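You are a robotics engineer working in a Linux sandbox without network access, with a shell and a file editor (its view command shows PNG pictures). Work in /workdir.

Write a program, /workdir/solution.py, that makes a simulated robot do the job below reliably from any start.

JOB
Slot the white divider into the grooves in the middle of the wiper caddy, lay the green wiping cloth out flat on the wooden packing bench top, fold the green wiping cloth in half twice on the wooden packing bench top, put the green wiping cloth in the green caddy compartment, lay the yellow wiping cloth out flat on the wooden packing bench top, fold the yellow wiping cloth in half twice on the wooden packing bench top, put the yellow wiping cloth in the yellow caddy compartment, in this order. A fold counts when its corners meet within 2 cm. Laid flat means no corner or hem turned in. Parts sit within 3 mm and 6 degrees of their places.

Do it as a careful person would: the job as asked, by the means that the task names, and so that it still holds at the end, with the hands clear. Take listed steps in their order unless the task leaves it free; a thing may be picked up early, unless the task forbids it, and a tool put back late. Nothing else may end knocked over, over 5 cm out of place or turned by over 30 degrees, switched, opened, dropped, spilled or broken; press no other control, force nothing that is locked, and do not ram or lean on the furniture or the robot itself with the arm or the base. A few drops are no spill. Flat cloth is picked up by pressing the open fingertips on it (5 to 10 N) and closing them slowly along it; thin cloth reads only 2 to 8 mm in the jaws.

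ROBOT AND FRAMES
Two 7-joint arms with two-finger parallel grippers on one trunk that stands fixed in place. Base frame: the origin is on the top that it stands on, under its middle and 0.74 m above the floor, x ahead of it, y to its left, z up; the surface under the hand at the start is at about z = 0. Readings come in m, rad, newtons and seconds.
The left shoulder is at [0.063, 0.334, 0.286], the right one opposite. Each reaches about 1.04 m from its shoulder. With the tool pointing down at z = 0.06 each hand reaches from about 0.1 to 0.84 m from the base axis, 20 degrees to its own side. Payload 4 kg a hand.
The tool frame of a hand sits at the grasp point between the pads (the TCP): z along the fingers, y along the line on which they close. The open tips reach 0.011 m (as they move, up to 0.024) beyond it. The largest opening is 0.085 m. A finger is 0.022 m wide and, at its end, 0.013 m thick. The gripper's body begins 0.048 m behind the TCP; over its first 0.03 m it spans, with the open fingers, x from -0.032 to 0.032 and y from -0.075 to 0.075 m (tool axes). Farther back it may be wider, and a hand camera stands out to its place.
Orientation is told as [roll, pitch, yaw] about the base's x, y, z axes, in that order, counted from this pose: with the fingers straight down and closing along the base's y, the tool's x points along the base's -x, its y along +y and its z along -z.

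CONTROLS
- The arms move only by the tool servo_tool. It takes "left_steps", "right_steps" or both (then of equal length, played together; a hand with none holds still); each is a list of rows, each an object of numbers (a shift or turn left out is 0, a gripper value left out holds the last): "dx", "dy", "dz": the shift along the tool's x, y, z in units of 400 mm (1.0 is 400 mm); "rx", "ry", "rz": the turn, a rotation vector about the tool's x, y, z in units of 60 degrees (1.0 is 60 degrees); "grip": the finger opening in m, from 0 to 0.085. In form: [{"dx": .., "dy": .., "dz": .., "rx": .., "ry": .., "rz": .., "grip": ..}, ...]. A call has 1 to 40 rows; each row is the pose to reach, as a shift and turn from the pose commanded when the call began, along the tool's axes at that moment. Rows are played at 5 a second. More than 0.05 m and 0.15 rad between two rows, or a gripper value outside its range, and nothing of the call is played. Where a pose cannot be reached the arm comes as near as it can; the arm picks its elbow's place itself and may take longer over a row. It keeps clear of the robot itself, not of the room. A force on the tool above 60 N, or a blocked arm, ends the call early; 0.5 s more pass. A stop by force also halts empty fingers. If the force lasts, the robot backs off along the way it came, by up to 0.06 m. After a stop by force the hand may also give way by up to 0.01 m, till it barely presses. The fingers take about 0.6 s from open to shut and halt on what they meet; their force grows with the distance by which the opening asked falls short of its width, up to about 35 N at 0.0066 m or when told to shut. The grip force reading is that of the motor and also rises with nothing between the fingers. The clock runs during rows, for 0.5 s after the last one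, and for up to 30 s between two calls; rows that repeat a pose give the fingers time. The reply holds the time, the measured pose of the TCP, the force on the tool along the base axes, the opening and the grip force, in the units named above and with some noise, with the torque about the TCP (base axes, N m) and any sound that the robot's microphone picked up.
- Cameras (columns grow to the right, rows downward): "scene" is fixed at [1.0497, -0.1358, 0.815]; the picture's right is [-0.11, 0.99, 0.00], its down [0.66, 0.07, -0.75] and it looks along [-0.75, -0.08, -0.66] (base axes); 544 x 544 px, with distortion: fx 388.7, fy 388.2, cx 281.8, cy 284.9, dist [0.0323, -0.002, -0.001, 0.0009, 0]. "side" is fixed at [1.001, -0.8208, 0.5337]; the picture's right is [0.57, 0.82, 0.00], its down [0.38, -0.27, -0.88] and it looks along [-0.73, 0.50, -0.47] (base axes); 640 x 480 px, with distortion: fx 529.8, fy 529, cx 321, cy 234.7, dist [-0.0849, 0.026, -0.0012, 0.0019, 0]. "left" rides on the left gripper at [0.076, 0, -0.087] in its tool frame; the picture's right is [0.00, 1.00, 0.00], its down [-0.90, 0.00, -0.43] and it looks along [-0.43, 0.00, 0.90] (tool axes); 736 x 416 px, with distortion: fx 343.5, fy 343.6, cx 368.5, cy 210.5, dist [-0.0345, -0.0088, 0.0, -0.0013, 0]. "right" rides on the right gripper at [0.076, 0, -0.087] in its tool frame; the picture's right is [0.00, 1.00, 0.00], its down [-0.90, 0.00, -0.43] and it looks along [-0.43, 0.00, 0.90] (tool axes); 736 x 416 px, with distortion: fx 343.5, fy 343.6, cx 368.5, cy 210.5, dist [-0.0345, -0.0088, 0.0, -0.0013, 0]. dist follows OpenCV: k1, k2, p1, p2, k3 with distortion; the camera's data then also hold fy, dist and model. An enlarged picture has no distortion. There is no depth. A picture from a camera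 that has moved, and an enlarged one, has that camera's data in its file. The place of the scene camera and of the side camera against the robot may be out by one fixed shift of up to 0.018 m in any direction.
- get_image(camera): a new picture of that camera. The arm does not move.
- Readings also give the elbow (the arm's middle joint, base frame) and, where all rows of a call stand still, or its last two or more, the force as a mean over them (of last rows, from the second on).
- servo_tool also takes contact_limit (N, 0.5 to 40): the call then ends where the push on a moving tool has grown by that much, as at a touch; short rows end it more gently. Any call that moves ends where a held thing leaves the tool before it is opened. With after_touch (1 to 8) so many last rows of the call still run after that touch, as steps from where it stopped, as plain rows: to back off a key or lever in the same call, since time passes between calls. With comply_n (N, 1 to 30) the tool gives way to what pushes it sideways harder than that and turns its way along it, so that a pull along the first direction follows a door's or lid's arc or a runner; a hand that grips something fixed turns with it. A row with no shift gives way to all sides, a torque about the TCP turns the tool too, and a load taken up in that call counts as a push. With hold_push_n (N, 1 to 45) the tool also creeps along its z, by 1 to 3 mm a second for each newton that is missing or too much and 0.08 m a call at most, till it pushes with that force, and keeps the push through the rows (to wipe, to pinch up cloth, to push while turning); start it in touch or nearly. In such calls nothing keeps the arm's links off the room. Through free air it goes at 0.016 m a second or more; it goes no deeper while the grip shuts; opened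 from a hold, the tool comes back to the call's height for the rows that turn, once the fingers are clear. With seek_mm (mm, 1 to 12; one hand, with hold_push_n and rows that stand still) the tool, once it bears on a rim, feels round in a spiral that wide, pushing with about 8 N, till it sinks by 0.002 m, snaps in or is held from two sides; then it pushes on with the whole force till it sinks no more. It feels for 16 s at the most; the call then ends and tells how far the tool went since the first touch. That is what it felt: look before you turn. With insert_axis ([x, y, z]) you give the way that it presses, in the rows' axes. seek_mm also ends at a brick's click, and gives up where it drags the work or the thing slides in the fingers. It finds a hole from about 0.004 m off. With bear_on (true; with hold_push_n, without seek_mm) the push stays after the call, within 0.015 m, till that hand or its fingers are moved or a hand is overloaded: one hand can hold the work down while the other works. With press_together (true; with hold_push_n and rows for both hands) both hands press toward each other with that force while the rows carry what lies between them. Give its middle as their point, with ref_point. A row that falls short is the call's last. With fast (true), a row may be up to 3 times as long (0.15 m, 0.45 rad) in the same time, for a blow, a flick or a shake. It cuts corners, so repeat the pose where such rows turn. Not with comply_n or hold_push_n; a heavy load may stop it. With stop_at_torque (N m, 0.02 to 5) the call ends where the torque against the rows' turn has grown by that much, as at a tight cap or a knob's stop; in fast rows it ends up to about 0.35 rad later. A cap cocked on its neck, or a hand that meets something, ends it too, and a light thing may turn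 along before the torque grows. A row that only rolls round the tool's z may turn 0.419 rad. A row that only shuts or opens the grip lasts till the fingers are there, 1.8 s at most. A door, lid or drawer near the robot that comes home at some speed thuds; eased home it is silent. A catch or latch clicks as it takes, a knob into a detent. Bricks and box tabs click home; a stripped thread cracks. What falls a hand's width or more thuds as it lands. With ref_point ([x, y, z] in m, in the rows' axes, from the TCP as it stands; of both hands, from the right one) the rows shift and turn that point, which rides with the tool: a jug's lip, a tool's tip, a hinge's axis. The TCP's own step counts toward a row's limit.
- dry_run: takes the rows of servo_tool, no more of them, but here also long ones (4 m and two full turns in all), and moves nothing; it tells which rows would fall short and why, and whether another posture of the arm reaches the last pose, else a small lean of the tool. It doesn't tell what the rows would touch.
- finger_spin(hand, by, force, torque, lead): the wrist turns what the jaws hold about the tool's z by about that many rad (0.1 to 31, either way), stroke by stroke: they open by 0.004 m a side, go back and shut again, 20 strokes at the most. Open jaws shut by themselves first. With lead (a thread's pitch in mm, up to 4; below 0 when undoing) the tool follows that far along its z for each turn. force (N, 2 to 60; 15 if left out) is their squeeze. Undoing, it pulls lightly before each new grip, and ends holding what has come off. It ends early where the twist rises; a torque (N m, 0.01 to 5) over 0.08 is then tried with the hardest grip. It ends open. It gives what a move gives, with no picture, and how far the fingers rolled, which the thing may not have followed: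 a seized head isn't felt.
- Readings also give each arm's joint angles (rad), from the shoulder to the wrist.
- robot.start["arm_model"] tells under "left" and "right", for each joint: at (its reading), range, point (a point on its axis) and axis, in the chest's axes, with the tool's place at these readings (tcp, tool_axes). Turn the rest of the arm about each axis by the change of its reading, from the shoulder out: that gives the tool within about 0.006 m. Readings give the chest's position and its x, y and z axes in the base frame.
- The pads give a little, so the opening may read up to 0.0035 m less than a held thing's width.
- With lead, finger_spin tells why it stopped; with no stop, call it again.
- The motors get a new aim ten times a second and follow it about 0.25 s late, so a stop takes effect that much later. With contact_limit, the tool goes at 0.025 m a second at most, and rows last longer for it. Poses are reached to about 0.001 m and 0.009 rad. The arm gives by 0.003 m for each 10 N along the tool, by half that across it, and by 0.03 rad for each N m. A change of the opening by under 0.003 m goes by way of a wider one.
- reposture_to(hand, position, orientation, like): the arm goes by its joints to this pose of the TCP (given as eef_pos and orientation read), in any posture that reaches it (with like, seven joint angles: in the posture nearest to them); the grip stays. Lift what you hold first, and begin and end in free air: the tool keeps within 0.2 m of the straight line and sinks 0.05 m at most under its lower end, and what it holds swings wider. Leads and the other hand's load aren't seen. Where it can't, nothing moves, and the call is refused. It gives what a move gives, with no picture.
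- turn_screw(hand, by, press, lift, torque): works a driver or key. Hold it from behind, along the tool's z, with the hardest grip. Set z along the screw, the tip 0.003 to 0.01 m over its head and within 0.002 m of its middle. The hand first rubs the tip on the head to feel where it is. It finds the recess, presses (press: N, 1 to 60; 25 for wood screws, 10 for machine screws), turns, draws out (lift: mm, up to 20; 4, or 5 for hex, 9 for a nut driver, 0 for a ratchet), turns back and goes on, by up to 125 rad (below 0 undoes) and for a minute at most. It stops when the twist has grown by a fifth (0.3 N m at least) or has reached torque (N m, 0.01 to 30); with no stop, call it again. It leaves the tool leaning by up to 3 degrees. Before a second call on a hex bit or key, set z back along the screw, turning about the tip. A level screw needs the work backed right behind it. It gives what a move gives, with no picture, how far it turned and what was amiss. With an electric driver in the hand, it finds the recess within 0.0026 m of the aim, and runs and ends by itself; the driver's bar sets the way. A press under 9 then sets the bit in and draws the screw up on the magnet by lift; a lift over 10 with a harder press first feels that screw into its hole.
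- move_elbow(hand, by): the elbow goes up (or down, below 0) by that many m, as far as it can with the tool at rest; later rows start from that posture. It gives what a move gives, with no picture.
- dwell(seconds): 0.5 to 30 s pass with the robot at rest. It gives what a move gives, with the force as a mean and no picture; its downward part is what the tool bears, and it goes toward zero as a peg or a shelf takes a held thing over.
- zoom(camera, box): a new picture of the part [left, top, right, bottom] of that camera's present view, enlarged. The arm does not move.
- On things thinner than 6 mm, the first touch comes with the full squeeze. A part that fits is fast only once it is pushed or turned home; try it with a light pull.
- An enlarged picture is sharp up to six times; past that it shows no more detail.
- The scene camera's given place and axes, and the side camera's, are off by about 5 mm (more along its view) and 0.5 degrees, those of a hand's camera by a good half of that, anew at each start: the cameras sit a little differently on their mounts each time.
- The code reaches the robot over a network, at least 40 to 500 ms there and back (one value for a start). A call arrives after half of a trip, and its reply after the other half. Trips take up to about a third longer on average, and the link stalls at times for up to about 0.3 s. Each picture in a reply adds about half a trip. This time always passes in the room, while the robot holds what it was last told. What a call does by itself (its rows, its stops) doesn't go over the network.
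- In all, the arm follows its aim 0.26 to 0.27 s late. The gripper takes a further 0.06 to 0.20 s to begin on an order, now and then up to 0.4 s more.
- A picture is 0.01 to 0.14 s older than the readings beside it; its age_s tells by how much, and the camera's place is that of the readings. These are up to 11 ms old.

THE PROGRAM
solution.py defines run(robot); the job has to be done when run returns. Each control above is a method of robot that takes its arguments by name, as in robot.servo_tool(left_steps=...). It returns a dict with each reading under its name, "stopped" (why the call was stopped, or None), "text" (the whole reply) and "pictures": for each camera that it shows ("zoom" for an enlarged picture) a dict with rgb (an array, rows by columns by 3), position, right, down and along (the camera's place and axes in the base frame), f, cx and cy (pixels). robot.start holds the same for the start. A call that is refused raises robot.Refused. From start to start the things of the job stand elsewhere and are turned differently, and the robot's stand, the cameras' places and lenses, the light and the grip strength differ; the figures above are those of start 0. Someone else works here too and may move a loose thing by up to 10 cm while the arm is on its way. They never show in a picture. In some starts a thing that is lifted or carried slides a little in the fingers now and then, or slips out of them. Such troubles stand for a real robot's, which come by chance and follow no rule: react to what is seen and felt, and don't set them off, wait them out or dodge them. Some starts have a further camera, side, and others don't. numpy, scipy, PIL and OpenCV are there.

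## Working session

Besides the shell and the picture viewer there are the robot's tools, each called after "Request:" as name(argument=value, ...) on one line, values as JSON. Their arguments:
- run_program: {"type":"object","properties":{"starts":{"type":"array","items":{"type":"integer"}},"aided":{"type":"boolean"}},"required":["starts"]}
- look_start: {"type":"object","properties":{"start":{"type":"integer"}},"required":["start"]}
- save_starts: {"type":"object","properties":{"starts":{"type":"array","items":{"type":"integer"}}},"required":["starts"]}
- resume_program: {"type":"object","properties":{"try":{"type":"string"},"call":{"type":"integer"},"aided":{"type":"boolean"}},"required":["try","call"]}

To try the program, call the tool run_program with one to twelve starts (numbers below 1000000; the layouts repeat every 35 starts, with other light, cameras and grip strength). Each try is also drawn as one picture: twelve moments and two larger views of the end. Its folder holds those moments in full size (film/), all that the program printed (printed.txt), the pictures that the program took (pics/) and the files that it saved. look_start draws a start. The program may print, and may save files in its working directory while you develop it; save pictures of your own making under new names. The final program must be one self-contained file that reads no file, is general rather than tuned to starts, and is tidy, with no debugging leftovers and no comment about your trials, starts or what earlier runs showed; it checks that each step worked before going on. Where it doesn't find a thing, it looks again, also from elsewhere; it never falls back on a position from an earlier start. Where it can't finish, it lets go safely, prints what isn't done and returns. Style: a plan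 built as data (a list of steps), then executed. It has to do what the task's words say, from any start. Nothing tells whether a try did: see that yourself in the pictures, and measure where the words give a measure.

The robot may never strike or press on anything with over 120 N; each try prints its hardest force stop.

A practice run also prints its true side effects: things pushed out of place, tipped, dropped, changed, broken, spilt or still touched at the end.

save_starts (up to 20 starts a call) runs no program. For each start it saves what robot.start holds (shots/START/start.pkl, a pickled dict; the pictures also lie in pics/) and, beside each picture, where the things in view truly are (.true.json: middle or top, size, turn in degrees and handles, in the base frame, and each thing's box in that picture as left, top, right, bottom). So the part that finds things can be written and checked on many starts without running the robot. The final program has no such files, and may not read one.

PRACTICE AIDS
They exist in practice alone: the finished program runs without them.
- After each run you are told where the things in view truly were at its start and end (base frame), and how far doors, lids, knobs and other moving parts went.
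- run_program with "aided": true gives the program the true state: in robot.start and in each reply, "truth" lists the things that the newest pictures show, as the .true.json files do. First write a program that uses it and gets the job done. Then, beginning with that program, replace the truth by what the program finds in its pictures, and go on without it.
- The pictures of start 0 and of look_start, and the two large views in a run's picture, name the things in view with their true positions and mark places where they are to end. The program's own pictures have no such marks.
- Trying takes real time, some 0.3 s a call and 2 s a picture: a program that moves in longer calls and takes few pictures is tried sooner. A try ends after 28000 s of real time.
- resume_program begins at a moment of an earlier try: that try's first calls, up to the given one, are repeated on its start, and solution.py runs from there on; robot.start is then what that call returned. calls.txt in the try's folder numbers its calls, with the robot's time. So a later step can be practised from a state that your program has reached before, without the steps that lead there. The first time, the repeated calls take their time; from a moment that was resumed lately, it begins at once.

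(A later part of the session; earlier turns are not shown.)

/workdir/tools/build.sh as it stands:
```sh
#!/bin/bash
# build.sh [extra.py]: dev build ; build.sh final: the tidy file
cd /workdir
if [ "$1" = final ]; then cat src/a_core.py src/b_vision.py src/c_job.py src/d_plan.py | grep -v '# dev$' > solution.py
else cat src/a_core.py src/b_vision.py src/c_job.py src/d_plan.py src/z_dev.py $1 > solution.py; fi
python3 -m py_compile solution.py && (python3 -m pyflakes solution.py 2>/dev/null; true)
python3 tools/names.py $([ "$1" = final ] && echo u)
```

```bash
cd /workdir; sed -n 1,330p src/c_job.py
```

```text
# ---------------------------------------------------------------- the job

class Job:
    """The steps of the job. Each one looks at its result and raises Trouble where that is not right."""

    def __init__(self, robot):
        self.bot = Bot(robot)
        self.where, self.half = {}, {}
        self.work = self.view = self.cloth_side = None

    # ------------------------------------------------------------ finding things

    def survey(self):
        """Finds the caddy and the cloths, and sets both hand cameras right by the bench's colour and the caddy's rim."""
        bot = self.bot
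        for shift in ((0, 0), (0.05, -0.2), (0, 0.2)):
            spots = {"left": np.add((0.35, 0.22), shift), "right": np.add((0.33, -0.45), shift)}
            bot.move({h: (overhead(h, spots[h], 0.6, 0), WIDE) for h in HANDS})
            pics, bot.gains = {}, {}
            for h in HANDS:
                pic = bot.picture(h)
                bot.gains[h] = white_balance(pic, spots[h] * (1, 0.5))
                pics[h] = {**pic, "rgb": (pic["rgb"] * bot.gains[h]).astype(np.uint8)}
            score, centre, angle = best_match(pics["left"], spots["left"], RIM, 0.55, caddy_score)
            if score > 0.7:
                break
        else:
            raise Trouble("the caddy was not found")
        self.where = {colour: spot_cloth(pics["right"], spots["right"], colour) for colour in COLOURS}
        found = []
        for side in (-1, 1):
            bot.move({"left": overhead("left", centre, 0.34, angle - side * np.pi / 2)}, hold=1)
            pic = bot.picture("left")
            found.append(measure_caddy(pic, centre, angle))
        self.place_caddy((found[0][0] + found[1][0]) / 2, (found[0][1] + found[1][1]) / 2)
        bot.calibrate("left", pic, found[1][0] - self.caddy)
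        self.half = {colour: label_side(pic, self.caddy, self.angle, colour) for colour in COLOURS}
        pic = self.look_down("right", self.caddy, 0.4, self.angle + np.pi / 2)
        bot.calibrate("right", pic, measure_caddy(pic, self.caddy, self.angle)[0] - self.caddy)
        self.edge = front_edge(pic, (self.caddy[0] + 0.2, self.wall - 0.06), 0.15)
        places = {side: np.array([self.edge - 0.168, self.caddy[1] + side * (self.caddy[1] - self.wall + 0.182)]) for side in (1, -1)}
        self.side = 1 if abs(places[1][1]) < abs(places[-1][1]) and bench_share(pics["left"], places[1]) > 0.8 else -1
        self.work = places[self.side]
        self.lane = min(self.work[1] + 0.05, 0.21)
        note(bot, "caddy", r3(self.caddy), r3(self.angle), "edge", r3(self.edge), r3(self.work), r3(bench_share(pics["left"], places[1])), "bias", {h: r3(v) for h, v in bot.bias.items()})  # dev

    def place_caddy(self, centre, angle):
        self.caddy, self.angle = centre, angle
        self.axes = np.array([along(angle), along(angle + np.pi / 2)])
        self.wall = centre[1] - np.abs(self.axes[:, 1]) @ CADDY / 2

    def view_caddy(self):
        """A close picture of the caddy, from which its place is taken anew."""
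        pic = self.look_down("left", self.caddy, 0.34, self.angle - np.pi / 2)
        self.place_caddy(*measure_caddy(pic, self.caddy, self.angle))
        return pic

    def find_caddy_again(self):
        pic = self.look_down("left", self.caddy, 0.55, 0)
        self.place_caddy(*best_match(pic, self.caddy, RIM, 0.36, caddy_score)[1:])
        self.view_caddy()
        note(self.bot, "caddy", r3(self.caddy), r3(self.angle))  # dev

    @staticmethod
    def parked(hand):
        """Where a hand waits while the other one works."""
        return Pose((0.5, 0.55 if hand == "left" else -0.38, 0.32), np.pi + 0.6)

    def look_down(self, hand, spot, height, facing, box=None):
        """A picture from that hand's camera, with the other hand out of the way."""
        self.bot.move({h: (overhead(h, spot, height, facing) if h == hand else self.parked(h), WIDE) for h in HANDS}, hold=1)
        pic = self.bot.picture(hand, box)
        for h in HANDS:
            self.bot.settle(h)
        return pic

    def look_over(self, spot, height, box=None):
        if spot[1] > 0.065:
            return self.look_down("left", spot, height, np.pi / 2 if spot[1] < 0.3 else 0, box)
        return self.look_down("right", spot, height, 0, box)

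    def search(self, colour):
        for y in (-0.5, -0.1, 0.25):
            spot = np.array([0.33, self.caddy[1] + y])
            found = spot_cloth(self.look_over(spot, 0.6), spot, colour)
            if found is not None:
                return found
        raise Trouble(f"the {colour} cloth was not found")

    def look(self, colour, z=0.002, first=0.5, close=False):
        """A view from above with the whole cloth in it."""
        shots = [(0.36, CLOSE_BOX)] * 2 * close + [(height, BOX) for height in (first, 0.55, 0.6, 0.6, 0.6)]
        for height, box in shots:
            spot = self.search(colour) if self.where[colour] is None else self.where[colour]
            pic = hide_signs(self.look_over(spot, height, box), self.caddy, self.axes)
            view = Lying(pic, colour, spot, z)
            self.where[colour] = view.centre if view.found else None
            if view.found and view.whole:
                self.view = view
                draw(self.bot, view, colour[0])  # dev
                fine(pic, view, z, colour)  # dev
                return view
        raise Trouble(f"the {colour} cloth could not be seen whole")

    def is_clear(self, pose, opening):
        """Whether a hand in that pose keeps off the caddy's walls, the divider and the robot's feet."""
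        points = hand_outline(pose, opening)
        x, y = np.abs((points[points[:, 2] < RIM + 0.006, :2] - self.caddy) @ self.axes.T).T
        outside = (x > CADDY[0] / 2 + 0.008) | (y > CADDY[1] / 2 + 0.008)
        inside = (x > 0.016) & (x < CADDY[0] / 2 - 0.012) & (y < CADDY[1] / 2 - 0.012)
        feet = np.array([*(SHOULDER[h][:2] for h in HANDS), (0, 0)])
        return (outside.all() or inside.all()) and np.linalg.norm(points[:, None, :2] - feet, axis=-1).min() > 0.09

    # ------------------------------------------------------------ the divider

    def find_divider(self):
        """The middle and direction of the divider. White things of another size are passed over."""
        others = []

        def score(m):
            return divider_score(m) * np.all([np.linalg.norm(m.xy - other, axis=-1) > 0.09 for other in others], 0)

        for shift in ((0, 0.15), (0.08, -0.1), (-0.05, 0.3)):
            pic = self.look_down("left", self.caddy + shift, 0.55, 0)
            for _ in range(3):
                value, centre, angle = best_match(pic, self.caddy, 0.03, 0.48, score)
                if value < 35:
                    break
                *found, length, width = self.size_up_divider(centre, angle)
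                if abs(length - DIVIDER[0]) < 0.012 and width < 2 * DIVIDER[1]:
                    return found
                others.append(centre)
        raise Trouble("the divider was not found")

    def size_up_divider(self, centre, angle):
        out = bearing("left", centre)
        self.bot.move({"left": (overhead("left", centre, 0.34, out + wrap(angle + np.pi / 2 - out, np.pi)), WIDE)}, hold=1)
        found = measure_divider(self.bot.picture("left"), centre, angle)
        note(self.bot, "divider", np.round(np.r_[found[0], np.degrees(found[1]), found[2:]], 4).tolist())  # dev
        return found

    def take_divider(self):
        """Grasps the standing divider by its middle. Gives the grab."""
        bot = self.bot
        centre, angle = self.find_divider()
        grab = Pose(at(centre, 0.012), jaw_yaw("left", centre, angle + np.pi / 2))
        bot.move({"left": (grab.by(0.11 * UP), 0.045)})
        again = measure_divider(bot.picture("left"), centre, angle)
        if distance(again[0], centre) > 0.004 or abs(wrap(again[1] - angle, np.pi)) > 0.05:
            raise Trouble("the divider has moved")
        bot.move({"left": grab.by(0.036 * UP)})
        if bot.move({"left": grab}, contact_limit=5):
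            raise Trouble("the fingers met something on their way to the divider")
        bot.grip(0, "left")
        if abs(bot.gap("left") - DIVIDER[1]) > 0.006:
            bot.grip(0.045, "left")
            raise Trouble("the divider was missed")
        return grab

    def slot_divider(self):
        bot = self.bot
        grab = self.take_divider()
        try:
            self.lower_into_grooves(grab)
        except Trouble:
            if bot.holds("left"):
                bot.rise(0.085, "left")
                bot.move({"left": grab.by(0.075 * UP)}, {"left": grab.by(0.03 * UP)}, step=0.03)
                bot.move({"left": grab.by(-0.004 * UP)}, contact_limit=12)
            raise
        finally:
            bot.grip(0.035, "left")
            bot.rise(0.1, "left")
        top = self.press_home()
        centre, angle, _, _ = measure_divider(self.view_caddy(), self.caddy, self.angle + np.pi / 2, RIM)
        note(bot, "seated", np.round(np.r_[centre - self.caddy, wrap(angle - self.angle - np.pi / 2, np.pi), top], 4).tolist())  # dev
        if distance(centre, self.caddy) > 0.003 or abs(wrap(angle - self.angle - np.pi / 2, np.pi)) > 0.05 or abs(top - RIM) > 0.0032:
            raise Trouble("the divider does not sit in its grooves")

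    def press_home(self):
        """Presses the shut fingertips on the divider. Gives the height of its top."""
        bot = self.bot
        top = bot.aim["left"].to(at(self.caddy, RIM))
        bot.move({"left": (top.by(0.05 * UP), 0.004)}, {"left": top.by(0.012 * UP)}, hold=1)
        bot.play({"left": [(top.by(0.006 * UP), 0.004)] * 8}, hold_push_n=10)
        height = bot.aim["left"].p[2]
        bot.rise(0.1, "left")
        return height

    def lower_into_grooves(self, grab):
        """One end goes in first and is eased against its wall, which lines the other end up."""
        bot, way = self.bot, self.axes[1]
        slot = Pose(at(self.caddy, 0.016), jaw_yaw("left", self.caddy, self.angle))

        def over(shift, aside, z, tilt=0.0):
            return {"left": Pose(slot.p + at((aside, shift) @ self.axes, z), slot.yaw, -way * tilt)}

        bot.move({"left": grab.by(0.072 * UP)}, over(-0.003, 0, 0.068, 0.045), step=0.03)
        for aside in (0, -0.0018, 0.0018):
            bot.move(over(-0.003, aside, 0.048, 0.045), hold=1)
            if bot.move(over(-0.003, aside, 0.0365, 0.045), contact_limit=6):
                note(bot, "in touch", r3(bot.aim["left"].p))  # dev
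                continue
            bot.move(over(0.002, aside, 0.0365, 0.045), step=0.002, hold=1)
            bot.move(over(0.0015, aside, 0.031), over(0.0005, aside, 0.02), over(0.0005, aside, -0.004), contact_limit=8)
            note(bot, "in", r3(bot.aim["left"].p), bot.last["left_ft_force"])  # dev
            if bot.aim["left"].p[2] > slot.p[2] + 0.005:
                stuck, swings = bot.aim["left"], 0.025 * np.sin(np.linspace(0, 2 * np.pi, 25))
                bot.play({"left": [(Pose(stuck.p + at(self.axes[0] * s * DIVIDER[0] / 2), stuck.yaw + s), None) for s in swings]}, hold_push_n=7)
                bot.move(over(0, aside, -0.004), contact_limit=8)
                note(bot, "in wiggled", r3(bot.aim["left"].p), bot.last["left_ft_force"])  # dev
            if bot.aim["left"].p[2] < slot.p[2] + 0.008:
                return
            break
        raise Trouble("the divider did not go down in its grooves")

    # ------------------------------------------------------------ handling cloth

    def pinch_pose(self, hand, spot, closing, near=None, leaning=(0.0, 0.0)):
        """Both fingertips on the bench about that spot, or None where the hand cannot get there."""
        side, yaw = np.array([-closing[1], closing[0]]), jaw_yaw(hand, spot, heading(closing), near)
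        for lean in sorted(np.arange(-0.54, 0.55, 0.02), key=lambda lean: abs(lean - side @ leaning)):
            pose = Pose(at(spot + np.clip(lean / 20, -0.006, 0.006) * side, 0.011 * abs(np.sin(lean))), yaw, side * lean)
            if 0.252 < stretch(hand, pose) and stretch(hand, pose.by(0.03 * UP)) < 0.722 and self.is_clear(pose, PINCH):
                return pose
        return None

    def pinch_pair(self, spots, closings, turn=0.0):
        """Pinch poses for both hands that leave the wrists room to carry the cloth to the work place, or None."""
        def strain(yaw):
            return max(abs(yaw + t - np.pi - bearing(h, p)) for h in HANDS for p, t in ((spots[h], 0), (self.work, turn)))

        line = unit(spots["left"] - spots["right"])
        leans = splay({"left": spots["left"] - 0.012 * line, "right": spots["right"]})
        yaw = min(heading(line) + np.pi * np.arange(-1, 4), key=strain)
        grabs = {h: self.pinch_pose(h, spots[h], closings[h], yaw, leans[h]) for h in HANDS}
        crowded = any(distance(spots[a], SHOULDER[b][:2]) < 0.21 for a, b in (HANDS, HANDS[::-1]))
        if None in grabs.values() or strain(yaw) > 2.85 or crowded:
            return None
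        left, right = (grabs[h].p[:2] - 0.12 * grabs[h].lean for h in HANDS)
        return grabs if (left - right) @ line > CAMERA_ROOM - 0.008 else None

    def approach(self, grabs, opening):
        """Brings the fingertips to just above those poses."""
        def above(pose, z):
            return pose.by(z * UP + pose.R[:, 2] * shortfall(opening))

        idle = {h: self.parked(h) for h in HANDS if not self.bot.holds(h)}
        self.bot.move(idle | {h: (within_reach(h, above(g, 0.1)), opening) for h, g in grabs.items()},
                      *({h: above(g, z) for h, g in grabs.items()} for z in (0.04, 0.02, 0.008)))

    def press(self, grabs, opening):
        """Sets the open fingertips down on the cloth."""
        if grabs is None or None in grabs.values():
            raise Trouble("the cloth is out of reach")
        self.approach(grabs, opening)
        self.bot.play({h: [(self.bot.aim[h].by(-0.004 * UP), opening)] * 6 for h in grabs}, hold_push_n=PUSH)

    def gather(self, paths):
        """Closes the pressed fingertips along those paths and checks that they have caught cloth."""
        bot = self.bot
        bot.play({h: path + path[-1:] for h, path in paths.items()}, hold_push_n=PUSH)
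        bot.move({h: (bot.aim[h], 0) for h in paths}, hold=1)
        note(bot, "pinch", [(h[0], r3(bot.aim[h].p), r3(bot.aim[h].lean), bot.gap(h)) for h in paths])  # dev
        if not bot.holds(*paths):
            bot.grip(PINCH, *paths)
            raise Trouble("a pinch missed the cloth")

    def pinch(self, grabs):
        self.press(grabs, PINCH)
        self.gather({h: [(self.bot.aim[h], gap) for gap in np.linspace(PINCH, 0, 9)[1:]] for h in grabs})

    def carry(self, held, *stops, step=0.03, hold=0):
        """Moves held poses as one body: their middle to each (x, y, z) in turn, turned by a fourth value if given."""
        middle, legs = np.mean([pose.p for pose in held.values()], 0), []
        for stop in stops:
            turn = sum(stop[3:])
            places = {h: stop[:3] + turned(turn) @ at(pose.p - middle) for h, pose in held.items()}
            legs.append({h: within_reach(h, Pose(places[h], held[h].yaw + turn, lean)) for h, lean in splay(places).items()})
        self.bot.move(*legs, step=step, hold=hold)
        if not self.bot.holds(*held):
            raise Trouble("the cloth slipped out of the fingers")

    def shake(self, *hands):
        """Shakes the hanging cloth up and down to loosen its folds."""
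        bot = self.bot
        bot.play({h: [(within_reach(h, bot.aim[h].by(z * UP)), 0) for z in (0.11, 0) * 3 + (0, 0)] for h in hands}, fast=True)

    def held(self, *hands):
        return {h: self.bot.aim[h] for h in hands}

    def draw_in(self, held, length, margin, low):
        """Hangs cloth of that length beyond the bench's front edge and draws it in over it, which opens out its corners."""
        y, top = self.work[1], max(pose.p[2] for pose in held.values())
        self.carry(held, (self.edge + 0.035, y, top), step=0.04, hold=2)
        path = ((-0.043, 0.92 * length), (0.33 * length, 0.54 * length), (0.8 * length, low + 0.016), (length + margin, low))
        self.carry(held, *((self.edge - 0.008 - back, y, z) for back, z in path), step=0.027, hold=1)

    def draw_out(self, held):
        """Lays the hanging cloth down from the back of the work place to its front."""
        end = self.edge - 0.065
        self.carry(held, (end - 0.3, self.work[1], 0.28), step=0.04, hold=2)
        path = ((0.3, 0.26), (0.22, 0.23), (0.12, 0.125), (0.03, 0.045), (0, 0.03))
        self.carry(held, *((end - back, self.work[1], z) for back, z in path), step=0.027, hold=1)

    def spread(self, poses, way, strokes):
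        """Presses the fingertips on the bench and plays strokes of (opening, shift along `way`)."""
        def pressed(pose, gap, shift):
            return pose.to(at(pose.p[:2] + way * shift, 0.011 * np.sin(np.linalg.norm(pose.lean)) - 0.001 - shortfall(gap))), gap

        self.bot.play({h: [pressed(pose, *s) for s in (strokes[0], *strokes, strokes[-1])] for h, pose in poses.items()})
        note(self.bot, "spread", [(r3(self.bot.aim[h].p[2]), self.bot.last[h + "_ft_force"][2]) for h in poses])  # dev
        self.bot.rise(0.12, *poses)

    def smooth_out(self, way, *hands):
        """Lets go at the bench: the margin is laid down ahead, and the opening fingers smooth the pinched crest out."""
        bot = self.bot
        bot.move(*({h: bot.aim[h].to(at(bot.aim[h].p[:2] - way * back, z)) for h in hands} for back, z in ((0.004, 0.014), (0.01, 0.005))))
        strokes = [(0, 0), (0, 0.007), (0, 0.014)] + [(gap, 0.014 + gap / 2) for gap in np.linspace(0.007, 0.056, 8)]
        room = max(s for s in np.linspace(0, 1, 6) if not s or all(stretch(h, bot.aim[h].by(at(way * 0.04 * s))) > 0.235 for h in hands))
        self.spread(self.held(*hands), way, [(gap, shift * room) for gap, shift in strokes])

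    def iron(self, strokes):
        """Holds the cloth with one finger and strokes it with the other one, by the first of those strokes that there is room for."""
        for start, way, first, last, lean in strokes:
            for hand in sorted(HANDS, key=lambda h: abs(distance(start, SHOULDER[h][:2]) - 0.45)):
                pose = self.pinch_pose(hand, start, way)
                end = pose and pose.by(at(way * last / 2))
                if pose and self.is_clear(end, last) and 0.245 < stretch(hand, end) < 0.725:
                    pose = Pose(pose.p, pose.yaw, pose.lean + lean * way)
```

```bash
cd /workdir; sed -n 331,700p src/c_job.py; cat src/d_plan.py src/z_dev.py
```

```text
                    note(self.bot, "IRON", hand, r3(way), first, last)  # dev
                    mark({hand: pose})  # dev
                    self.approach({hand: pose.by(at(way * first / 2))}, first)
                    self.spread({hand: pose}, way, [(gap, gap / 2) for gap in np.arange(first, last + 0.001, 0.006)])
                    return True
        return False

    def drop(self, way, *hands):
        """Opens the fingers just above the bench and draws them off the cloth."""
        bot = self.bot
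        bot.grip(0.035, *hands)
        bot.move(*({h: within_reach(h, bot.aim[h].by(at(way * 0.015, z))) for h in hands} for z in (0.02, 0.12)))

    def let_go(self):
        """Puts down on the bench whatever the hands hold, and takes them up."""
        bot = self.bot
        for attempt in range(3):
            holding = [h for h in HANDS if bot.holds(h)]
            for hand in HANDS:
                with suppress(Trouble):
                    if hand not in holding:
                        if hand in bot.shut:
                            bot.grip(0.05, hand)
                        bot.rise(0.15, hand)
                        bot.move({hand: self.parked(hand)})
                    elif attempt:
                        bot.settle(hand)
            with suppress(Trouble):
                if any(bot.aim[h].p[2] > 0.13 or bot.aim[h].p[0] > self.edge - 0.038 for h in holding):
                    bot.rise(0.42, *holding)
                    if attempt < 2:
                        self.draw_in(self.held(*holding), SIDE, 0.04, 0.04)
                    else:
                        self.carry(self.held(*holding), at(self.work, 0.3), at(self.work, 0.05))
                break
        for hand in holding:
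            with suppress(Trouble):
                bot.grip(0.05, hand)
                bot.rise(0.18, hand)
        for hand in HANDS:
            bot.settle(hand)

    # ------------------------------------------------------------ laying a cloth out flat

    def lay_flat(self, colour):
        """Unfolds the cloth round by round: by one edge while it is a heap, then by a hem, and at last by strokes."""
        avoid, stroked, spin = [], [], 0.0
        for _ in range(ROUNDS):
            view = self.look(colour)
            flat, on_bench = self.is_flat(view), view.outline[:, 0].max() < self.edge + 0.007
            if flat and on_bench and self.fold_grabs(view):
                note(self.bot, "FLAT")  # dev
                return
            try:
                strokes = [s for s in self.choose_strokes(view) if all(distance(s[0], other) > 0.022 for other in stroked)]
                if len(stroked) < 4 and on_bench and not flat and strokes:
                    stroked.append(strokes[0][0])
                    if self.iron(strokes):
                        continue
                hem = self.choose_hem(view, avoid, spin)
                grabs, stroked = hem[0] if hem else self.choose_edge(view, avoid), []
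                avoid += [grab.p[:2] for grab in grabs.values()]
                self.pinch(grabs)
                self.where[colour] = self.work
                if hem:
                    self.lay_by_hem(*hem[1:], bunched=view.area < 0.85 * SIDE ** 2)
                else:
                    self.trail(*grabs)
                avoid, spin = [self.bot.aim[h].p[:2] for h in grabs], hem[1] if hem else 0.0
            except Trouble as trouble:
                note(self.bot, "TROUBLE", trouble)  # dev
                self.let_go()
        raise Trouble(f"the {colour} cloth would not lie flat")

    @staticmethod
    def is_flat(view):
        size = view.box()[2]
        square = np.abs(size - SIDE).max() < 0.012 and np.ptp(size) < 0.009 and view.misfit()[0] < 0.012
        return square and view.tips()[0][0] < 0.0065 and view.relief() < 0.3

    @staticmethod
    def choose_strokes(view):
        """Strokes that may take out a curled corner or a ridge: where the one finger holds, the other one's way,
        the first and the last opening, and the lean that keeps the weight on the holding finger."""
        if view.area < 0.88 * SIDE ** 2 or view.box()[2].min() < SIDE - 0.035 or view.misfit()[1] > 0.03:
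            return []
        (missing, tip, out), (place, way), relief = view.tips()[0], view.lump(), view.relief()
        notched = view.bend[np.linalg.norm(view.outline - tip, axis=1) < 0.012].min() < -0.3
        if missing > 0.025 or (missing > 0.0065 and notched and (relief < 0.22 or distance(place, tip) > 0.035)):
            return []
        strokes = []
        if missing > 0.0065 and (relief < 0.3 or distance(place, tip) < 0.035):
            depth = 0.032 + (distance(place, tip) if relief >= 0.3 else 0.006)
            ways = [along(heading(out) + turn) for turn in (0, 0.45, -0.45)]
            strokes += [(tip - depth * u, u, 0.004, depth + beyond, 0.015) for beyond in (0.014, 0.002) for u in ways]
        if relief > 0.17:
            astride = view.map.sample(view.mask, [place + 0.022 * way])[0]
            back, first, lean = (0.014, 0.028, 0.0) if astride else (0.028, 0.004, 0.015)
            strokes += [(place - back * way, way, first, last, lean) for last in (0.058, 0.046)]
        return strokes

    def choose_hem(self, view, avoid, spin):
        """The best hem that both hands can take: their grabs, the turn that sets it along y, and the way to draw it.
        A cloth that is nearly flat goes round by quarter turns, so that each hem in its turn trails over the bench's edge."""
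        options = []
        for flaw, *ends in view.hems():
            tried = [sum(distance(end[0], spot) < 0.055 for spot in avoid) for end in ends]
            for left, right in (ends, ends[::-1]):
                line = left[0] - right[0]
                turn, way = wrap(np.pi / 2 - heading(line)), np.sign(cross(line, left[2]))
                cost = flaw + 0.8 * way + 0.5 * sum(tried) + 2.5 * min(tried)
                if view.area < 0.8 * SIDE ** 2:
                    cost += 0.4 * abs(turn)
                else:
                    cost += 2.0 * (way > 0) + 1.2 * (abs(turn) < 0.8) + 0.7 * (turn * spin < -1)
                if abs(turn) < 1.9 and cost < 12.5:
                    options.append((cost, dict(zip(HANDS, (left, right))), turn, way))
        for cost, ends, turn, way in sorted(options, key=lambda option: option[0]):
            spots = {h: tip + INSET @ (u, v) for h, (tip, u, v) in ends.items()}
            grabs = min(map(view.room_at, spots.values())) > 0.03 and self.pinch_pair(spots, {h: end[2] for h, end in ends.items()}, turn)
            if grabs:
                note(self.bot, "RELAY cost", r3(cost), "span", r3(distance(*(e[0] for e in ends.values()))), "turn", r3(turn), "way", way)  # dev
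                mark(grabs)  # dev
                return grabs, turn, way
        return None

    def choose_edge(self, view, avoid):
        """A grab for one hand alone: on a smooth piece of the cloth's edge, or else in its middle."""
        places = [(30, view.centre, along(angle)) for angle in np.arange(4) * np.pi / 4]
        for index in range(0, len(view.outline), 8):
            site = view.edge(index, 1)
            u, v = site.ways(1)
            places.append((site.flaw, site.tip + 0.022 * u + 0.015 * v, u))
        for flaw, spot, u in sorted(places, key=lambda place: place[0] + 40 * (view.room_at(place[1]) < 0.035)
                                    + 3 * sum(distance(place[1], other) < 0.05 for other in avoid)):
            for hand in ("right", "left"):
                grab = self.pinch_pose(hand, spot, u)
                if grab is not None:
                    note(self.bot, "PICK flaw", r3(flaw), hand)  # dev
                    mark({hand: grab})  # dev
                    return {hand: grab}
        raise Trouble("the cloth is out of reach")

    def lay_by_hem(self, turn, way, bunched):
        """Lifts the pinched hem and lays the cloth down anew."""
        held = self.held(*HANDS)
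        start = (held["left"].p + held["right"].p)[:2] / 2
        path = ((0, 0.05), (0.1, 0.13), (0.4, 0.22), (0.7, 0.28), (1, 0.3))
        self.carry(held, *((*(start + (self.work - start) * s), z, turn * s) for s, z in path), step=0.04)
        if bunched:
            self.shake(*HANDS)
        if way < 0:
            unheld = max(SIDE - 2 * INSET[0] - distance(held["left"].p, held["right"].p), 0)
            self.draw_in(self.held(*HANDS), SIDE - INSET[1] - PINCH / 2, 0.003 + 0.25 * unheld, 0.024)
        else:
            self.draw_out(self.held(*HANDS))
        self.smooth_out(along(0) * way, *HANDS)

    def trail(self, hand):
        """Shakes the cloth out from one hand and trails it over the bench's edge, so that a corner shows."""
        bot = self.bot
        start = bot.aim[hand]
        high = Pose((self.work[0], start.p[1], 0.36), bearing(hand, self.work) + np.pi)
        bot.move(*({hand: within_reach(hand, pose)} for pose in (start.by(0.2 * UP), high)))
        self.shake(hand)
        self.carry(self.held(hand), at(high.p, 0.42))
        self.draw_in(self.held(hand), SIDE, 0.07, 0.03)
        self.drop(-along(0), hand)

    # ------------------------------------------------------------ folding and stowing

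    def fold_grabs(self, view):
        """Pinches at both ends of the middle line that points at the bench's front edge."""
        centre, (u, v), size = view.box()
        return self.pinch_pair({h: centre + s * u * (size[0] / 2 - 0.013) for h, s in zip(HANDS, (1, -1))}, {h: v for h in HANDS})

    def check_fold(self, colour, folds, way, floor=0.0):
        """Looks at the cloth that has been folded that many times and has its corners that way."""
        view = self.look(colour, floor + 0.0035 * folds, 0.36, close=folds > 1)
        size = np.array([self.cloth_side / folds, self.cloth_side / 2])
        gap = max(view.overhang(size, way), view.corner_gap(way), view.top_gap(way) if folds > 1 else 0)
        note(self.bot, "FOLD", folds, "extra", r3(view.box()[2] - size), "overhang", r3(view.overhang(size, way)), "gap", r3(view.corner_gap(way)), "top", r3(view.top_gap(way)), "misfit", r3(view.misfit()), "relief", r3(view.relief()))  # dev
        if (view.box()[2] - size).min() < -0.016 or max(view.misfit()) > 0.022 or view.relief() > 0.25 + 0.25 * folds:
            raise Trouble("the cloth does not lie smooth")
        if gap > CORNER_GAPS[folds - 1]:
            raise Trouble("the corners do not meet")

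    def fold_once(self, colour):
        """Lifts the cloth by its middle line, so that the halves come together, and lays them down sideways."""
        centre, (u, _), size = self.view.box()
        self.cloth_side, way = size.mean(), along(np.pi / 2)
        goal = self.where[colour] = np.array([self.edge - 0.004 - size[0] / 2, self.lane])
        self.pinch(self.fold_grabs(self.view))
        self.carry(self.held(*HANDS), (*centre, 0.125), (*centre, 0.14, -heading(u)), step=0.025)
        held = self.held(*HANDS)
        self.carry(held, at(goal - 0.14 * way, 0.135), hold=2)
        path = ((-0.08, 0.105), (-0.03, 0.065), (0.023, 0.022), (0.048, 0.012))
        self.carry(held, *(at(goal + s * way, z) for s, z in path), step=0.025, hold=1)
        self.drop(way, *HANDS)
        self.check_fold(colour, 1, -way)

    def slide(self, start, goal, turn):
        """Presses the open fingertips on the folded cloth and slides it over the bench."""
        bot, opening = self.bot, 0.06
        self.approach({"left": Pose(at(start, 0.006), np.pi - turn)}, opening)
        first = bot.aim["left"].by(-0.004 * UP)
        last = Pose(first.p + at(goal - start), first.yaw + turn)
        shares = np.linspace(0, 1, 2 + int(min(distance(start, goal) / 0.013 + abs(turn) / 0.1, 28)))
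        bot.play({"left": [(first.mix(last, s), opening) for s in (0,) * 5 + (*shares, 1)]}, hold_push_n=6)
        bot.rise(0.08, "left")

    def scoop(self, rim, out, thinnest, thickest):
        """Takes the flap that sticks out that way from that place on the bench's edge: the lower finger of the leaning hand
        lifts it, and the upper one closes on it. Tells whether all layers lie flat between them."""
        def pose(ahead, z, opening, lean):
            tip = Pose(at(rim + ahead * out, z), np.pi + self.side * np.pi / 2 + heading(out), -lean * out)
            return tip.by(tip.R[:, 2] * shortfall(opening) - at(out * np.cos(lean), -np.sin(lean)) * opening / 2)

        bot = self.bot
        lean = max(lean for lean in np.arange(0, 0.545, 0.01) if not lean or stretch("left", pose(0.004, 0, 0, lean)) < 0.726)
        low = 0.009 - WIDE * np.sin(lean)
        path = [(0.04, 0.005, WIDE), (0.034, -0.022, WIDE), (0.022, low, WIDE), (0.01, low, WIDE), (0.004, low, WIDE), (0.004, low, WIDE),
                (0.009, -0.028, WIDE), (0.012, -0.019, WIDE), (0.011, -0.01, WIDE), (0.008, -0.002, WIDE), (0.005, 0.004, 0.075)]
        path += [(0.003, 0.006, opening) for opening in (0.064, 0.052, 0.04, 0.028, 0.018, 0.009, 0, 0)]
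        rows, above = [(pose(*row, lean), row[2]) for row in path], within_reach("left", pose(0.04, 0.06, WIDE, lean))
        bot.move({"left": (above, WIDE)})
        bot.play({"left": rows})
        if bot.gap("left") > 0.005 or bot.last["left_finger_force"] < 15:
            bot.move({"left": (bot.aim["left"], 0)}, hold=2)
        note(bot, "scooped", bot.gap("left"), bot.last["left_finger_force"], bot.last["left_ft_force"], "lean", r3(lean))  # dev
        own(bot, "left", "shut")  # dev
        if thinnest < bot.gap("left") < thickest:
            return True
        bot.play({"left": rows[::-1]})
        bot.move({"left": above})
        return False

    def take_at_edge(self, colour, folds, turn=0.0):
        """Slides the folded cloth to the bench's front edge, turning it so far, and takes its outer end.
        Gives its centre and the way to that end."""
        size = self.view.box()[2]
        for _ in range(6):
            centre, (u, _), seen = self.view.box()
            if (np.abs(seen - size) > (0.025, 0.015)).any():
                raise Trouble("the fold has come apart")
            centre += u * (size[0] - seen[0]) / 2
            edge = np.median([self.edge] + [front_edge(self.view.pic, (self.edge, centre[1] + s), 0.025) for s in (-0.1, 0.1)])
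            goal = np.array([edge + FLAPS[folds - 1] - size[1 if turn else 0] / 2, self.lane])
            note(self.bot, "EDGE", r3(edge), r3(self.edge), "off", r3(centre - goal), r3(heading(u)), "droop", r3(size[0] - seen[0]))  # dev
            if (np.abs(centre - goal) > (0.004, 0.02)).any() or abs(turn - heading(u)) > 0.07:
                self.slide(centre, goal, turn - heading(u))
                self.where[colour], size, turn = goal, size[::-1] if turn else size, 0.0
            elif self.scoop(centre + u * (edge - centre[0]) / u[0], u, *GRASPS[folds - 1]):
                return centre, u
            self.look(colour, self.view.z, 0.36)
        raise Trouble("the cloth could not be taken at the bench's edge")

    def fold_again(self, colour):
        """Turns the outer end over onto the inner one. The fingers open as they go on, and lay the flap down ahead."""
        bot = self.bot
        middle, u = self.take_at_edge(colour, 1)
        start = bot.aim["left"]
        reach = (start.p[:2] - middle) @ u
        path = ((0.93, 0.025, 0.9), (0.72, 0.06, 0.6), (0.35, 0.092, 0.3), (-0.1, 0.1, 0), (-0.5, 0.072, 0), (-0.85, 0.032, 0), (-0.97, 0.012, 0))
        bot.move(*({"left": Pose(at(middle + u * s * reach, z), start.yaw, start.lean * share)} for s, z, share in path), step=0.02, hold=1)
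        note(bot, "placed", bot.gap("left"), r3(reach), r3(middle), r3(heading(u)))  # dev
        bot.play({"left": [(bot.aim["left"].by(at(-u * (gap - 0.004) / 2)), gap) for gap in (0.012, 0.02, 0.028, 0.028)]})
        bot.move(*({"left": within_reach("left", bot.aim["left"].by(at(-u * s, z)))} for s, z in ((0.012, 0.004), (0.028, 0.014), (0.03, 0.12))), step=0.02)
        self.where[colour] = middle - u * SIDE / 4
        self.check_fold(colour, 2, -u)

    def stow(self, colour):
        """Lifts the folded cloth by its first fold, where each layer is gripped, and draws it over the rim into its compartment."""
        bot = self.bot
        self.find_caddy_again()
        goal, way = self.caddy + self.half[colour] * self.axes[0] * (CADDY[0] / 4 + 0.002), -self.side * self.axes[1]
        _, u = self.take_at_edge(colour, 2, -np.pi / 2)
        start = bot.aim["left"]
        lift = ((0.008, 0.04, 0.7), (0.03, 0.09, 0.3), (0.06, 0.135, 0))
        bot.move(*({"left": Pose(start.p + at(-u * back, z), start.yaw, start.lean * share)} for back, z, share in lift), step=0.025)
        bot.move({"left": Pose(at(goal - 0.14 * way, 0.135), np.pi + self.angle + 0.06)}, step=0.03, hold=2)
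        self.where[colour] = goal
        path = ((-0.1, 0.118), (-0.045, 0.082), (-0.005, 0.058), (0.028, 0.042), (0.028, 0.022))
        self.carry(self.held("left"), *(at(goal + s * way, z) for s, z in path), step=0.018, hold=1)
        note(bot, "inside", bot.gap("left"), bot.last["left_finger_force"], bot.last["left_ft_force"])  # dev
        release = ((0.001, 0, 0.012), (0.003, 0.002, 0.02), (0.005, 0.005, 0.028), (0.01, 0.012, 0.036), (0.02, 0.024, 0.04), (0.025, 0.05, 0.04), (0.025, 0.09, 0.04))
        bot.play({"left": [(bot.aim["left"].by(at(way * s, z)), opening) for s, z, opening in release]})
        self.check_fold(colour, 2, along(heading(way) + np.pi / 2), floor=0.004)
        note(bot, "STOW off", r3(self.view.centre - goal), r3(np.abs((self.view.outline - goal) @ self.axes.T).max(0)))  # dev
        if np.abs((self.view.outline - goal) @ self.axes.T).max() > CADDY[1] / 2:
            raise Trouble("the cloth is not inside its compartment")
# ---------------------------------------------------------------- the plan

COLOURS = ("green", "yellow")

# Each step: what it is, what does it and with what, how many steps to go back when it fails, how often it may fail.
PLAN = [
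    ("find the caddy and the cloths", Job.survey, (), 0, 3),
    ("slot the divider into the caddy", Job.slot_divider, (), 1, 8),
]
for _colour in COLOURS:
    PLAN += [
        (f"lay the {_colour} cloth out flat", Job.lay_flat, (_colour,), 0, 1),
        (f"fold the {_colour} cloth in half", Job.fold_once, (_colour,), 1, 5),
        (f"fold the {_colour} cloth in half again", Job.fold_again, (_colour,), 2, 5),
        (f"put the {_colour} cloth in its compartment", Job.stow, (_colour,), 3, 4),
    ]


def run(robot):
    job, index, failures = Job(robot), 0, [0] * len(PLAN)
    while index < len(PLAN):
        text, action, arguments, back, allowed = PLAN[index]
        try:
            note(job.bot, "STEP", text)  # dev
            action(job, *arguments)
            index += 1
        except (Trouble, robot.Refused) as trouble:
            print(f"Could not {text}: {trouble}.")
            note(job.bot, "FAILED", trouble)  # dev
            job.let_go()
            failures[index] += 1
            if failures[index] > allowed:
                break
            index -= back
    for text, *_ in PLAN[index:]:
        print("Not done:", text)


_LOG = open("log.txt", "a")
_N = [0]
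_CAM = {}
def r3(x):
    return np.round(np.array(x, float), 3).tolist()
def note(bot, *a):
    print(f"[{bot.last['time_s']:.0f}]", *a, file=_LOG, flush=True)
def keep(im, tag):
    _N[0] += 1
    cv2.imwrite(f"v{_N[0]:02d}_{tag}.png", im)
    return _N[0]
def draw(bot, view, tag):
    m = view.map
    im = np.ascontiguousarray(m.rgb[..., ::-1].transpose(1, 0, 2)[::-1, ::-1])
    P = lambda p: tuple(int(round(300 - x * 1000)) for x in (np.asarray(p)[:2] - m.centre)[::-1])
    for c in view.corners[:5]:
        cv2.circle(im, P(c.tip), 2, (0, 0, 255), -1)
        x, y = P(c.tip - 0.016 * unit(c.back + c.ahead))
        cv2.putText(im, f"{c.flaw:.1f}", (x - 14, y + 5), 0, 0.6, (255, 0, 0), 1, cv2.LINE_AA)
    x, y = np.clip(P(view.centre), 200, 400)
    n = keep(im[y - 200:y + 200, x - 200:x + 200], tag)
    _CAM["last"] = (im, P, x, y, f"v{n:02d}_{tag}.png")
    note(bot, f"look {n} {tag} area {view.area / SIDE ** 2:.3f} at {r3(view.centre)} flaws {np.round([c.flaw for c in view.corners[:4]], 1).tolist()} hems {np.round([h[0] for h in view.hems()[:1]], 1).tolist()} box {r3(view.box()[2])} misfit {r3(view.misfit())} relief {view.relief():.2f}")
def mark(grabs):
    im, P, x, y, name = _CAM["last"]
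    for h, g in grabs.items():
        cv2.line(im, P(g.p + g.R[:, 1] * PINCH / 2), P(g.p - g.R[:, 1] * PINCH / 2), (0, 0, 255) if h == "left" else (255, 0, 255), 3)
    cv2.imwrite(name, im[y - 200:y + 200, x - 200:x + 200])
def snap(bot, tag, point, half=0.22, cam=None):
    cam = cam or SIDE_CAM(bot)
    pic = bot.robot.start["pictures"].get(cam) or _CAM.get(cam) or _CAM.setdefault(cam, bot.picture(cam))
    u = project(pic, point); r = half * pic["f"] / distance(point, pic["position"])
    H, W = pic["rgb"].shape[:2]
    u = np.clip(u, r, [W - r, H - r])
    keep(cv2.resize(bot.picture(cam, [int(v) for v in (*(u - r), *(u + r))])["rgb"][..., ::-1], (400, 400)), tag)
_run = run
def run(robot):
    import traceback
    try:
        _run(robot)
    except Exception as e:
        print(traceback.format_exc()[-900:], file=_LOG, flush=True); print("EXC", repr(e)[:150])
def SIDE_CAM(bot):
    if "has" not in _CAM:
        try: _CAM["side"] = bot.picture("side"); _CAM["has"] = True
        except Exception: _CAM["has"] = False
    return "side" if _CAM["has"] else "scene"
def fine(pic, view, z, colour):
    import pickle
    pickle.dump(({**pic, "rgb": cv2.imencode(".jpg", pic["rgb"], [1, 96])[1]}, colour, view.map.centre, z), open(f"w{_N[0]:02d}.pkl", "wb"))
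    if z > 0.005:
        keep(np.ascontiguousarray(Map(pic, view.centre, z, 0.1, 0.0005).rgb[..., ::-1].transpose(1, 0, 2)[::-1, ::-1]), "fine")
def own(bot, h, tag):
    keep(cv2.resize(bot.picture(h, [160, 0, 576, 416])["rgb"][..., ::-1], (400, 400)), tag)
def raw(bot, h, tag, *extra):
    import pickle
    pic = bot.picture(h)
    n = keep(cv2.resize(pic["rgb"][:, 160:576, ::-1], (400, 400)), tag)
    pickle.dump(({**pic, "rgb": cv2.imencode(".jpg", pic["rgb"], [1, 96])[1]}, bot.aim[h].p, bot.gap(h), *extra), open(f"r{n:02d}.pkl", "wb"))
```

```bash
cd /workdir; grep -h "Could not" runs/*/printed.txt | sed 's/green\|yellow/C/g' | sort | uniq -c | sort -rn | head -30; head -c 1200 runs/113_start249/calls.txt; for d in runs/113_start*; do echo $d; grep -E "STEP (slot|find|lay the green)|FAILED|seated|^\[[0-9]+\] in |divider" $d/log.txt | head -12 | cut -c1-150; done
```

```text
     18 Could not slot the divider into the caddy: the divider did not go down in its grooves.
     18 Could not lay the C cloth out flat: the C cloth would not lie flat.
      9 Could not fold the C cloth in half again: the corners do not meet.
      4 Could not slot the divider into the caddy: the divider does not look right.
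      4 Could not put the C cloth in its compartment: the corners do not meet.
      3 Could not put the C cloth in its compartment: the cloth could not be taken at the bench's edge.
      2 Could not put the C cloth in its compartment: the cloth does not lie smooth.
      2 Could not lay the C cloth out flat: an arm fell short of its pose.
      2 Could not fold the C cloth in half again: the fold has come apart.
      1 Could not trials: stopped in row 3 (left hand): the held thing left the tool; the commanded pose is now the measured one.
      1 Could not lay the C cloth out flat: the C cloth could not be seen whole.
      1 Could not lay the C cloth out flat: stopped in row 5 (right hand): the arm was blocked; the commanded pose is now the measured one.
      1 Could not lay the C cloth out flat: stopped in row 5 (right hand): the arm was blocked (hand on the other arm); the commanded pose is now the measured one.
      1 Could not lay the C cloth out flat: stopped in row 11 (right hand): the held thing left the tool; the commanded pose is now the measured one.
      1 Could not lay the C cloth out flat: stopped in row 11 (right hand): the arm was blocked (forearm on something outside); the commanded pose is now the measured one.
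      1 Could not lay the C cloth out flat: row 1 steps farther than a row can; nothing moved.
      1 Could not fold the C cloth in half: the corners do not meet.
      1 Could not fold the C cloth in half: stopped in row 4 (right hand): the held thing left the tool; the commanded pose is now the measured one.
      1 Could not fold the C cloth in half again: the cloth does not lie smooth.
1 4.8 s servo_tool
2 5.8 s servo_tool
3 5.9 s get_image
4 6.0 s get_image
5 11.2 s servo_tool
6 11.3 s get_image
7 16.5 s servo_tool
8 17.7 s servo_tool
9 17.8 s get_image
10 22.4 s servo_tool
11 22.5 s get_image
12 26.7 s servo_tool
13 26.8 s get_image
14 30.9 s reposture_to
15 34.3 s servo_tool
16 34.4 s get_image
17 37.5 s servo_tool
18 37.5 s get_image
19 38.6 s servo_tool
20 40.6 s servo_tool
21 41.8 s servo_tool
22 44.6 s servo_tool
23 45.6 s servo_tool
24 46.7 s servo_tool
25 48.3 s servo_tool
26 50.8 s servo_tool
27 52.0 s servo_tool
28 52.9 s servo_tool
29 54.1 s servo_tool
30 56.3 s servo_tool
31 57.3 s servo_tool
32 58.7 s servo_tool
33 58.8 s get_image
34 63.2 s servo_tool
35 63.3 s zoom
36 65.3 s reposture_to
37 68.0 s reposture_to
38 71.3 s servo_tool
39 73.1 s servo_tool
40 81.9 s servo_tool
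41 82.8 s servo_tool
42 87.3 s servo_tool
43 91.2 s servo_tool
44 92.4 s servo_tool
45 97.4 s servo_tool
46 103.4 s servo_tool
47 104.6 s servo_tool
48 106.0 s servo_tool
49 110.1 s servo_tool
50 110.2 s zoom
51 114.9 s servo_tool
52 116.7 s servo_tool
53 125.3 s servo_tool
54 126.3 s servo_tool
55 129.7 s servo_tool
56 133.4 s servo_tool
57 135.4 s servo_tool
58 139.9 s servo_toruns/113_start247
[0] STEP find the caddy and the cloths
[27] STEP slot the divider into the caddy
[45] divider [0.3646, 0.0647, -171.4569, 0.1779, 0.0159]
[66] in [0.346, -0.084, 0.017] [0.6, -0.5, 1.0]
[80] seated [0.0002, 0.0, -0.0001, 0.0399]
[80] STEP lay the green cloth out flat
[327] FAILED the corners do not meet
[338] STEP lay the green cloth out flat
runs/113_start249
[0] STEP find the caddy and the cloths
[22] STEP slot the divider into the caddy
[34] divider [0.3965, 0.141, -117.6516, 0.1793, 0.016]
[51] in [0.345, -0.084, 0.017] [0.3, 0.2, 1.0]
[59] seated [-0.0005, -0.0012, -0.001, 0.0399]
[59] STEP lay the green cloth out flat
runs/113_start250
[0] STEP find the caddy and the cloths
[26] STEP slot the divider into the caddy
[40] divider [0.3906, 0.0865, -19.0192, 0.1774, 0.0158]
[61] in [0.345, -0.084, 0.016] [-0.2, 0.3, 0.4]
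[73] seated [0.0005, -0.0002, -0.0, 0.04]
[73] STEP lay the green cloth out flat
runs/113_start251
[0] STEP find the caddy and the cloths
[24] STEP slot the divider into the caddy
[38] divider [0.3313, 0.1206, 22.3482, 0.1792, 0.0158]
[53] in touch [0.346, -0.089, 0.061]
[56] in touch [0.344, -0.088, 0.061]
[58] in touch [0.347, -0.088, 0.06]
[67] FAILED the divider did not go down in its grooves
[77] STEP find the caddy and the cloths
[103] STEP slot the divider into the caddy
[117] divider [0.3335, 0.1203, -157.5189, 0.18, 0.0159]
[137] in [0.345, -0.084, 0.017] [-0.6, 0.4, 0.1]
[148] seated [-0.0006, -0.0005, -0.0001, 0.0397]
runs/113_start252
[0] STEP find the caddy and the cloths
[28] STEP slot the divider into the caddy
[43] divider [0.4081, 0.1355, 147.9758, 0.1792, 0.0158]
[65] in [0.345, -0.086, 0.017] [0.7, -0.9, 0.6]
[80] seated [-0.0002, -0.0008, -0.0014, 0.0396]
[80] STEP lay the green cloth out flat
runs/113_start253
[0] STEP find the caddy and the cloths
[40] STEP slot the divider into the caddy
[49] divider [0.414, 0.5247, -131.4901, 0.1756, 0.0155]
[69] in [0.344, 0.315, 0.035] [0.9, 0.1, 0.7]
[76] in wiggled [0.343, 0.315, 0.035] [0.4, -0.2, -0.2]
[87] FAILED the divider did not go down in its grooves
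[95] STEP find the caddy and the cloths
[121] STEP slot the divider into the caddy
[132] divider [0.4152, 0.5271, -131.2436, 0.1756, 0.0156]
[152] in [0.342, 0.316, 0.016] [-0.6, -1.3, 1.9]
[162] seated [-0.0008, -0.0005, 0.0, 0.04]
[162] STEP lay the green cloth out flat
runs/113_start254
[0] STEP find the caddy and the cloths
[25] STEP slot the divider into the caddy
[37] divider [0.3226, 0.1616, -165.5538, 0.1735, 0.0154]
[55] in [0.345, -0.083, 0.02] [-0.5, 0.2, -0.1]
[66] seated [0.0002, -0.0007, 0.0013, 0.0397]
[66] STEP lay the green cloth out flat
runs/113_start255
[0] STEP find the caddy and the cloths
[23] STEP slot the divider into the caddy
[34] divider [0.4641, 0.1505, 64.9645, 0.1784, 0.0159]
[53] in [0.344, -0.086, 0.015] [-0.4, -1.5, -0.5]
[65] seated [0.0007, -0.0005, 0.0007, 0.0397]
[65] STEP lay the green cloth out flat
[254] FAILED stopped in row 4 (right hand): the held thing left the tool; the commanded pose is now the measured one
[277] STEP lay the green cloth out flat
runs/113_start256
[0] STEP find the caddy and the cloths
[24] STEP slot the divider into the caddy
[35] divider [0.4025, 0.1221, -120.7051, 0.1745, 0.0158]
[52] in [0.345, -0.083, 0.016] [-0.8, 0.8, 0.2]
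[61] seated [-0.0002, -0.0008, 0.0031, 0.04]
[61] STEP lay the green cloth out flat
runs/113_start257
[0] STEP find the caddy and the cloths
[22] STEP slot the divider into the caddy
[34] divider [0.4433, 0.4471, 5.2182, 0.2296, 0.0578]
[34] FAILED the divider does not look right
[39] STEP find the caddy and the cloths
[69] STEP slot the divider into the caddy
[80] divider [0.4446, 0.4474, 5.2493, 0.2263, 0.0579]
[80] FAILED the divider does not look right
[85] STEP find the caddy and the cloths
[112] STEP slot the divider into the caddy
[121] divider [0.4329, 0.4495, 5.2625, 0.2459, 0.0619]
[121] FAILED the divider does not look right
runs/113_start258
[0] STEP find the caddy and the cloths
[28] STEP slot the divider into the caddy
[41] divider [0.3148, 0.1318, 118.7855, 0.1769, 0.0159]
[59] in [0.344, -0.085, 0.018] [-0.2, -1.2, 1.5]
[70] seated [-0.0002, -0.0007, -0.002, 0.0398]
[70] STEP lay the green cloth out flat
[644] FAILED the corners do not meet
[943] FAILED the cloth does not lie smooth
runs/113_start268
[0] STEP find the caddy and the cloths
[37] STEP slot the divider into the caddy
[45] divider [0.3592, 0.5694, 134.5825, 0.174, 0.0156]
[62] in [0.344, 0.314, 0.015] [-0.4, -0.9, 4.5]
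[71] seated [0.0003, -0.0003, 0.0035, 0.0401]
[71] STEP lay the green cloth out flat
[834] FAILED the corners do not meet
```

```bash
cd /workdir; sed -i 's/^LIMIT = .*/LIMIT = 70/' /tmp/x5.py; tools/build.sh /tmp/x5.py; tail -12 solution.py
```

```text
undefined set() set()
    import pickle
    pic = bot.picture(h)
    n = keep(cv2.resize(pic["rgb"][:, 160:576, ::-1], (400, 400)), tag)
    pickle.dump(({**pic, "rgb": cv2.imencode(".jpg", pic["rgb"], [1, 96])[1]}, bot.aim[h].p, bot.gap(h), *extra), open(f"r{n:02d}.pkl", "wb"))
import time
_T0 = time.time()
_look = Job.look
def _limited(self, *a, **k):
    if time.time() - _T0 > LIMIT * 60: raise SystemError("dev time limit")
    return _look(self, *a, **k)
Job.look = _limited
LIMIT = 70
```

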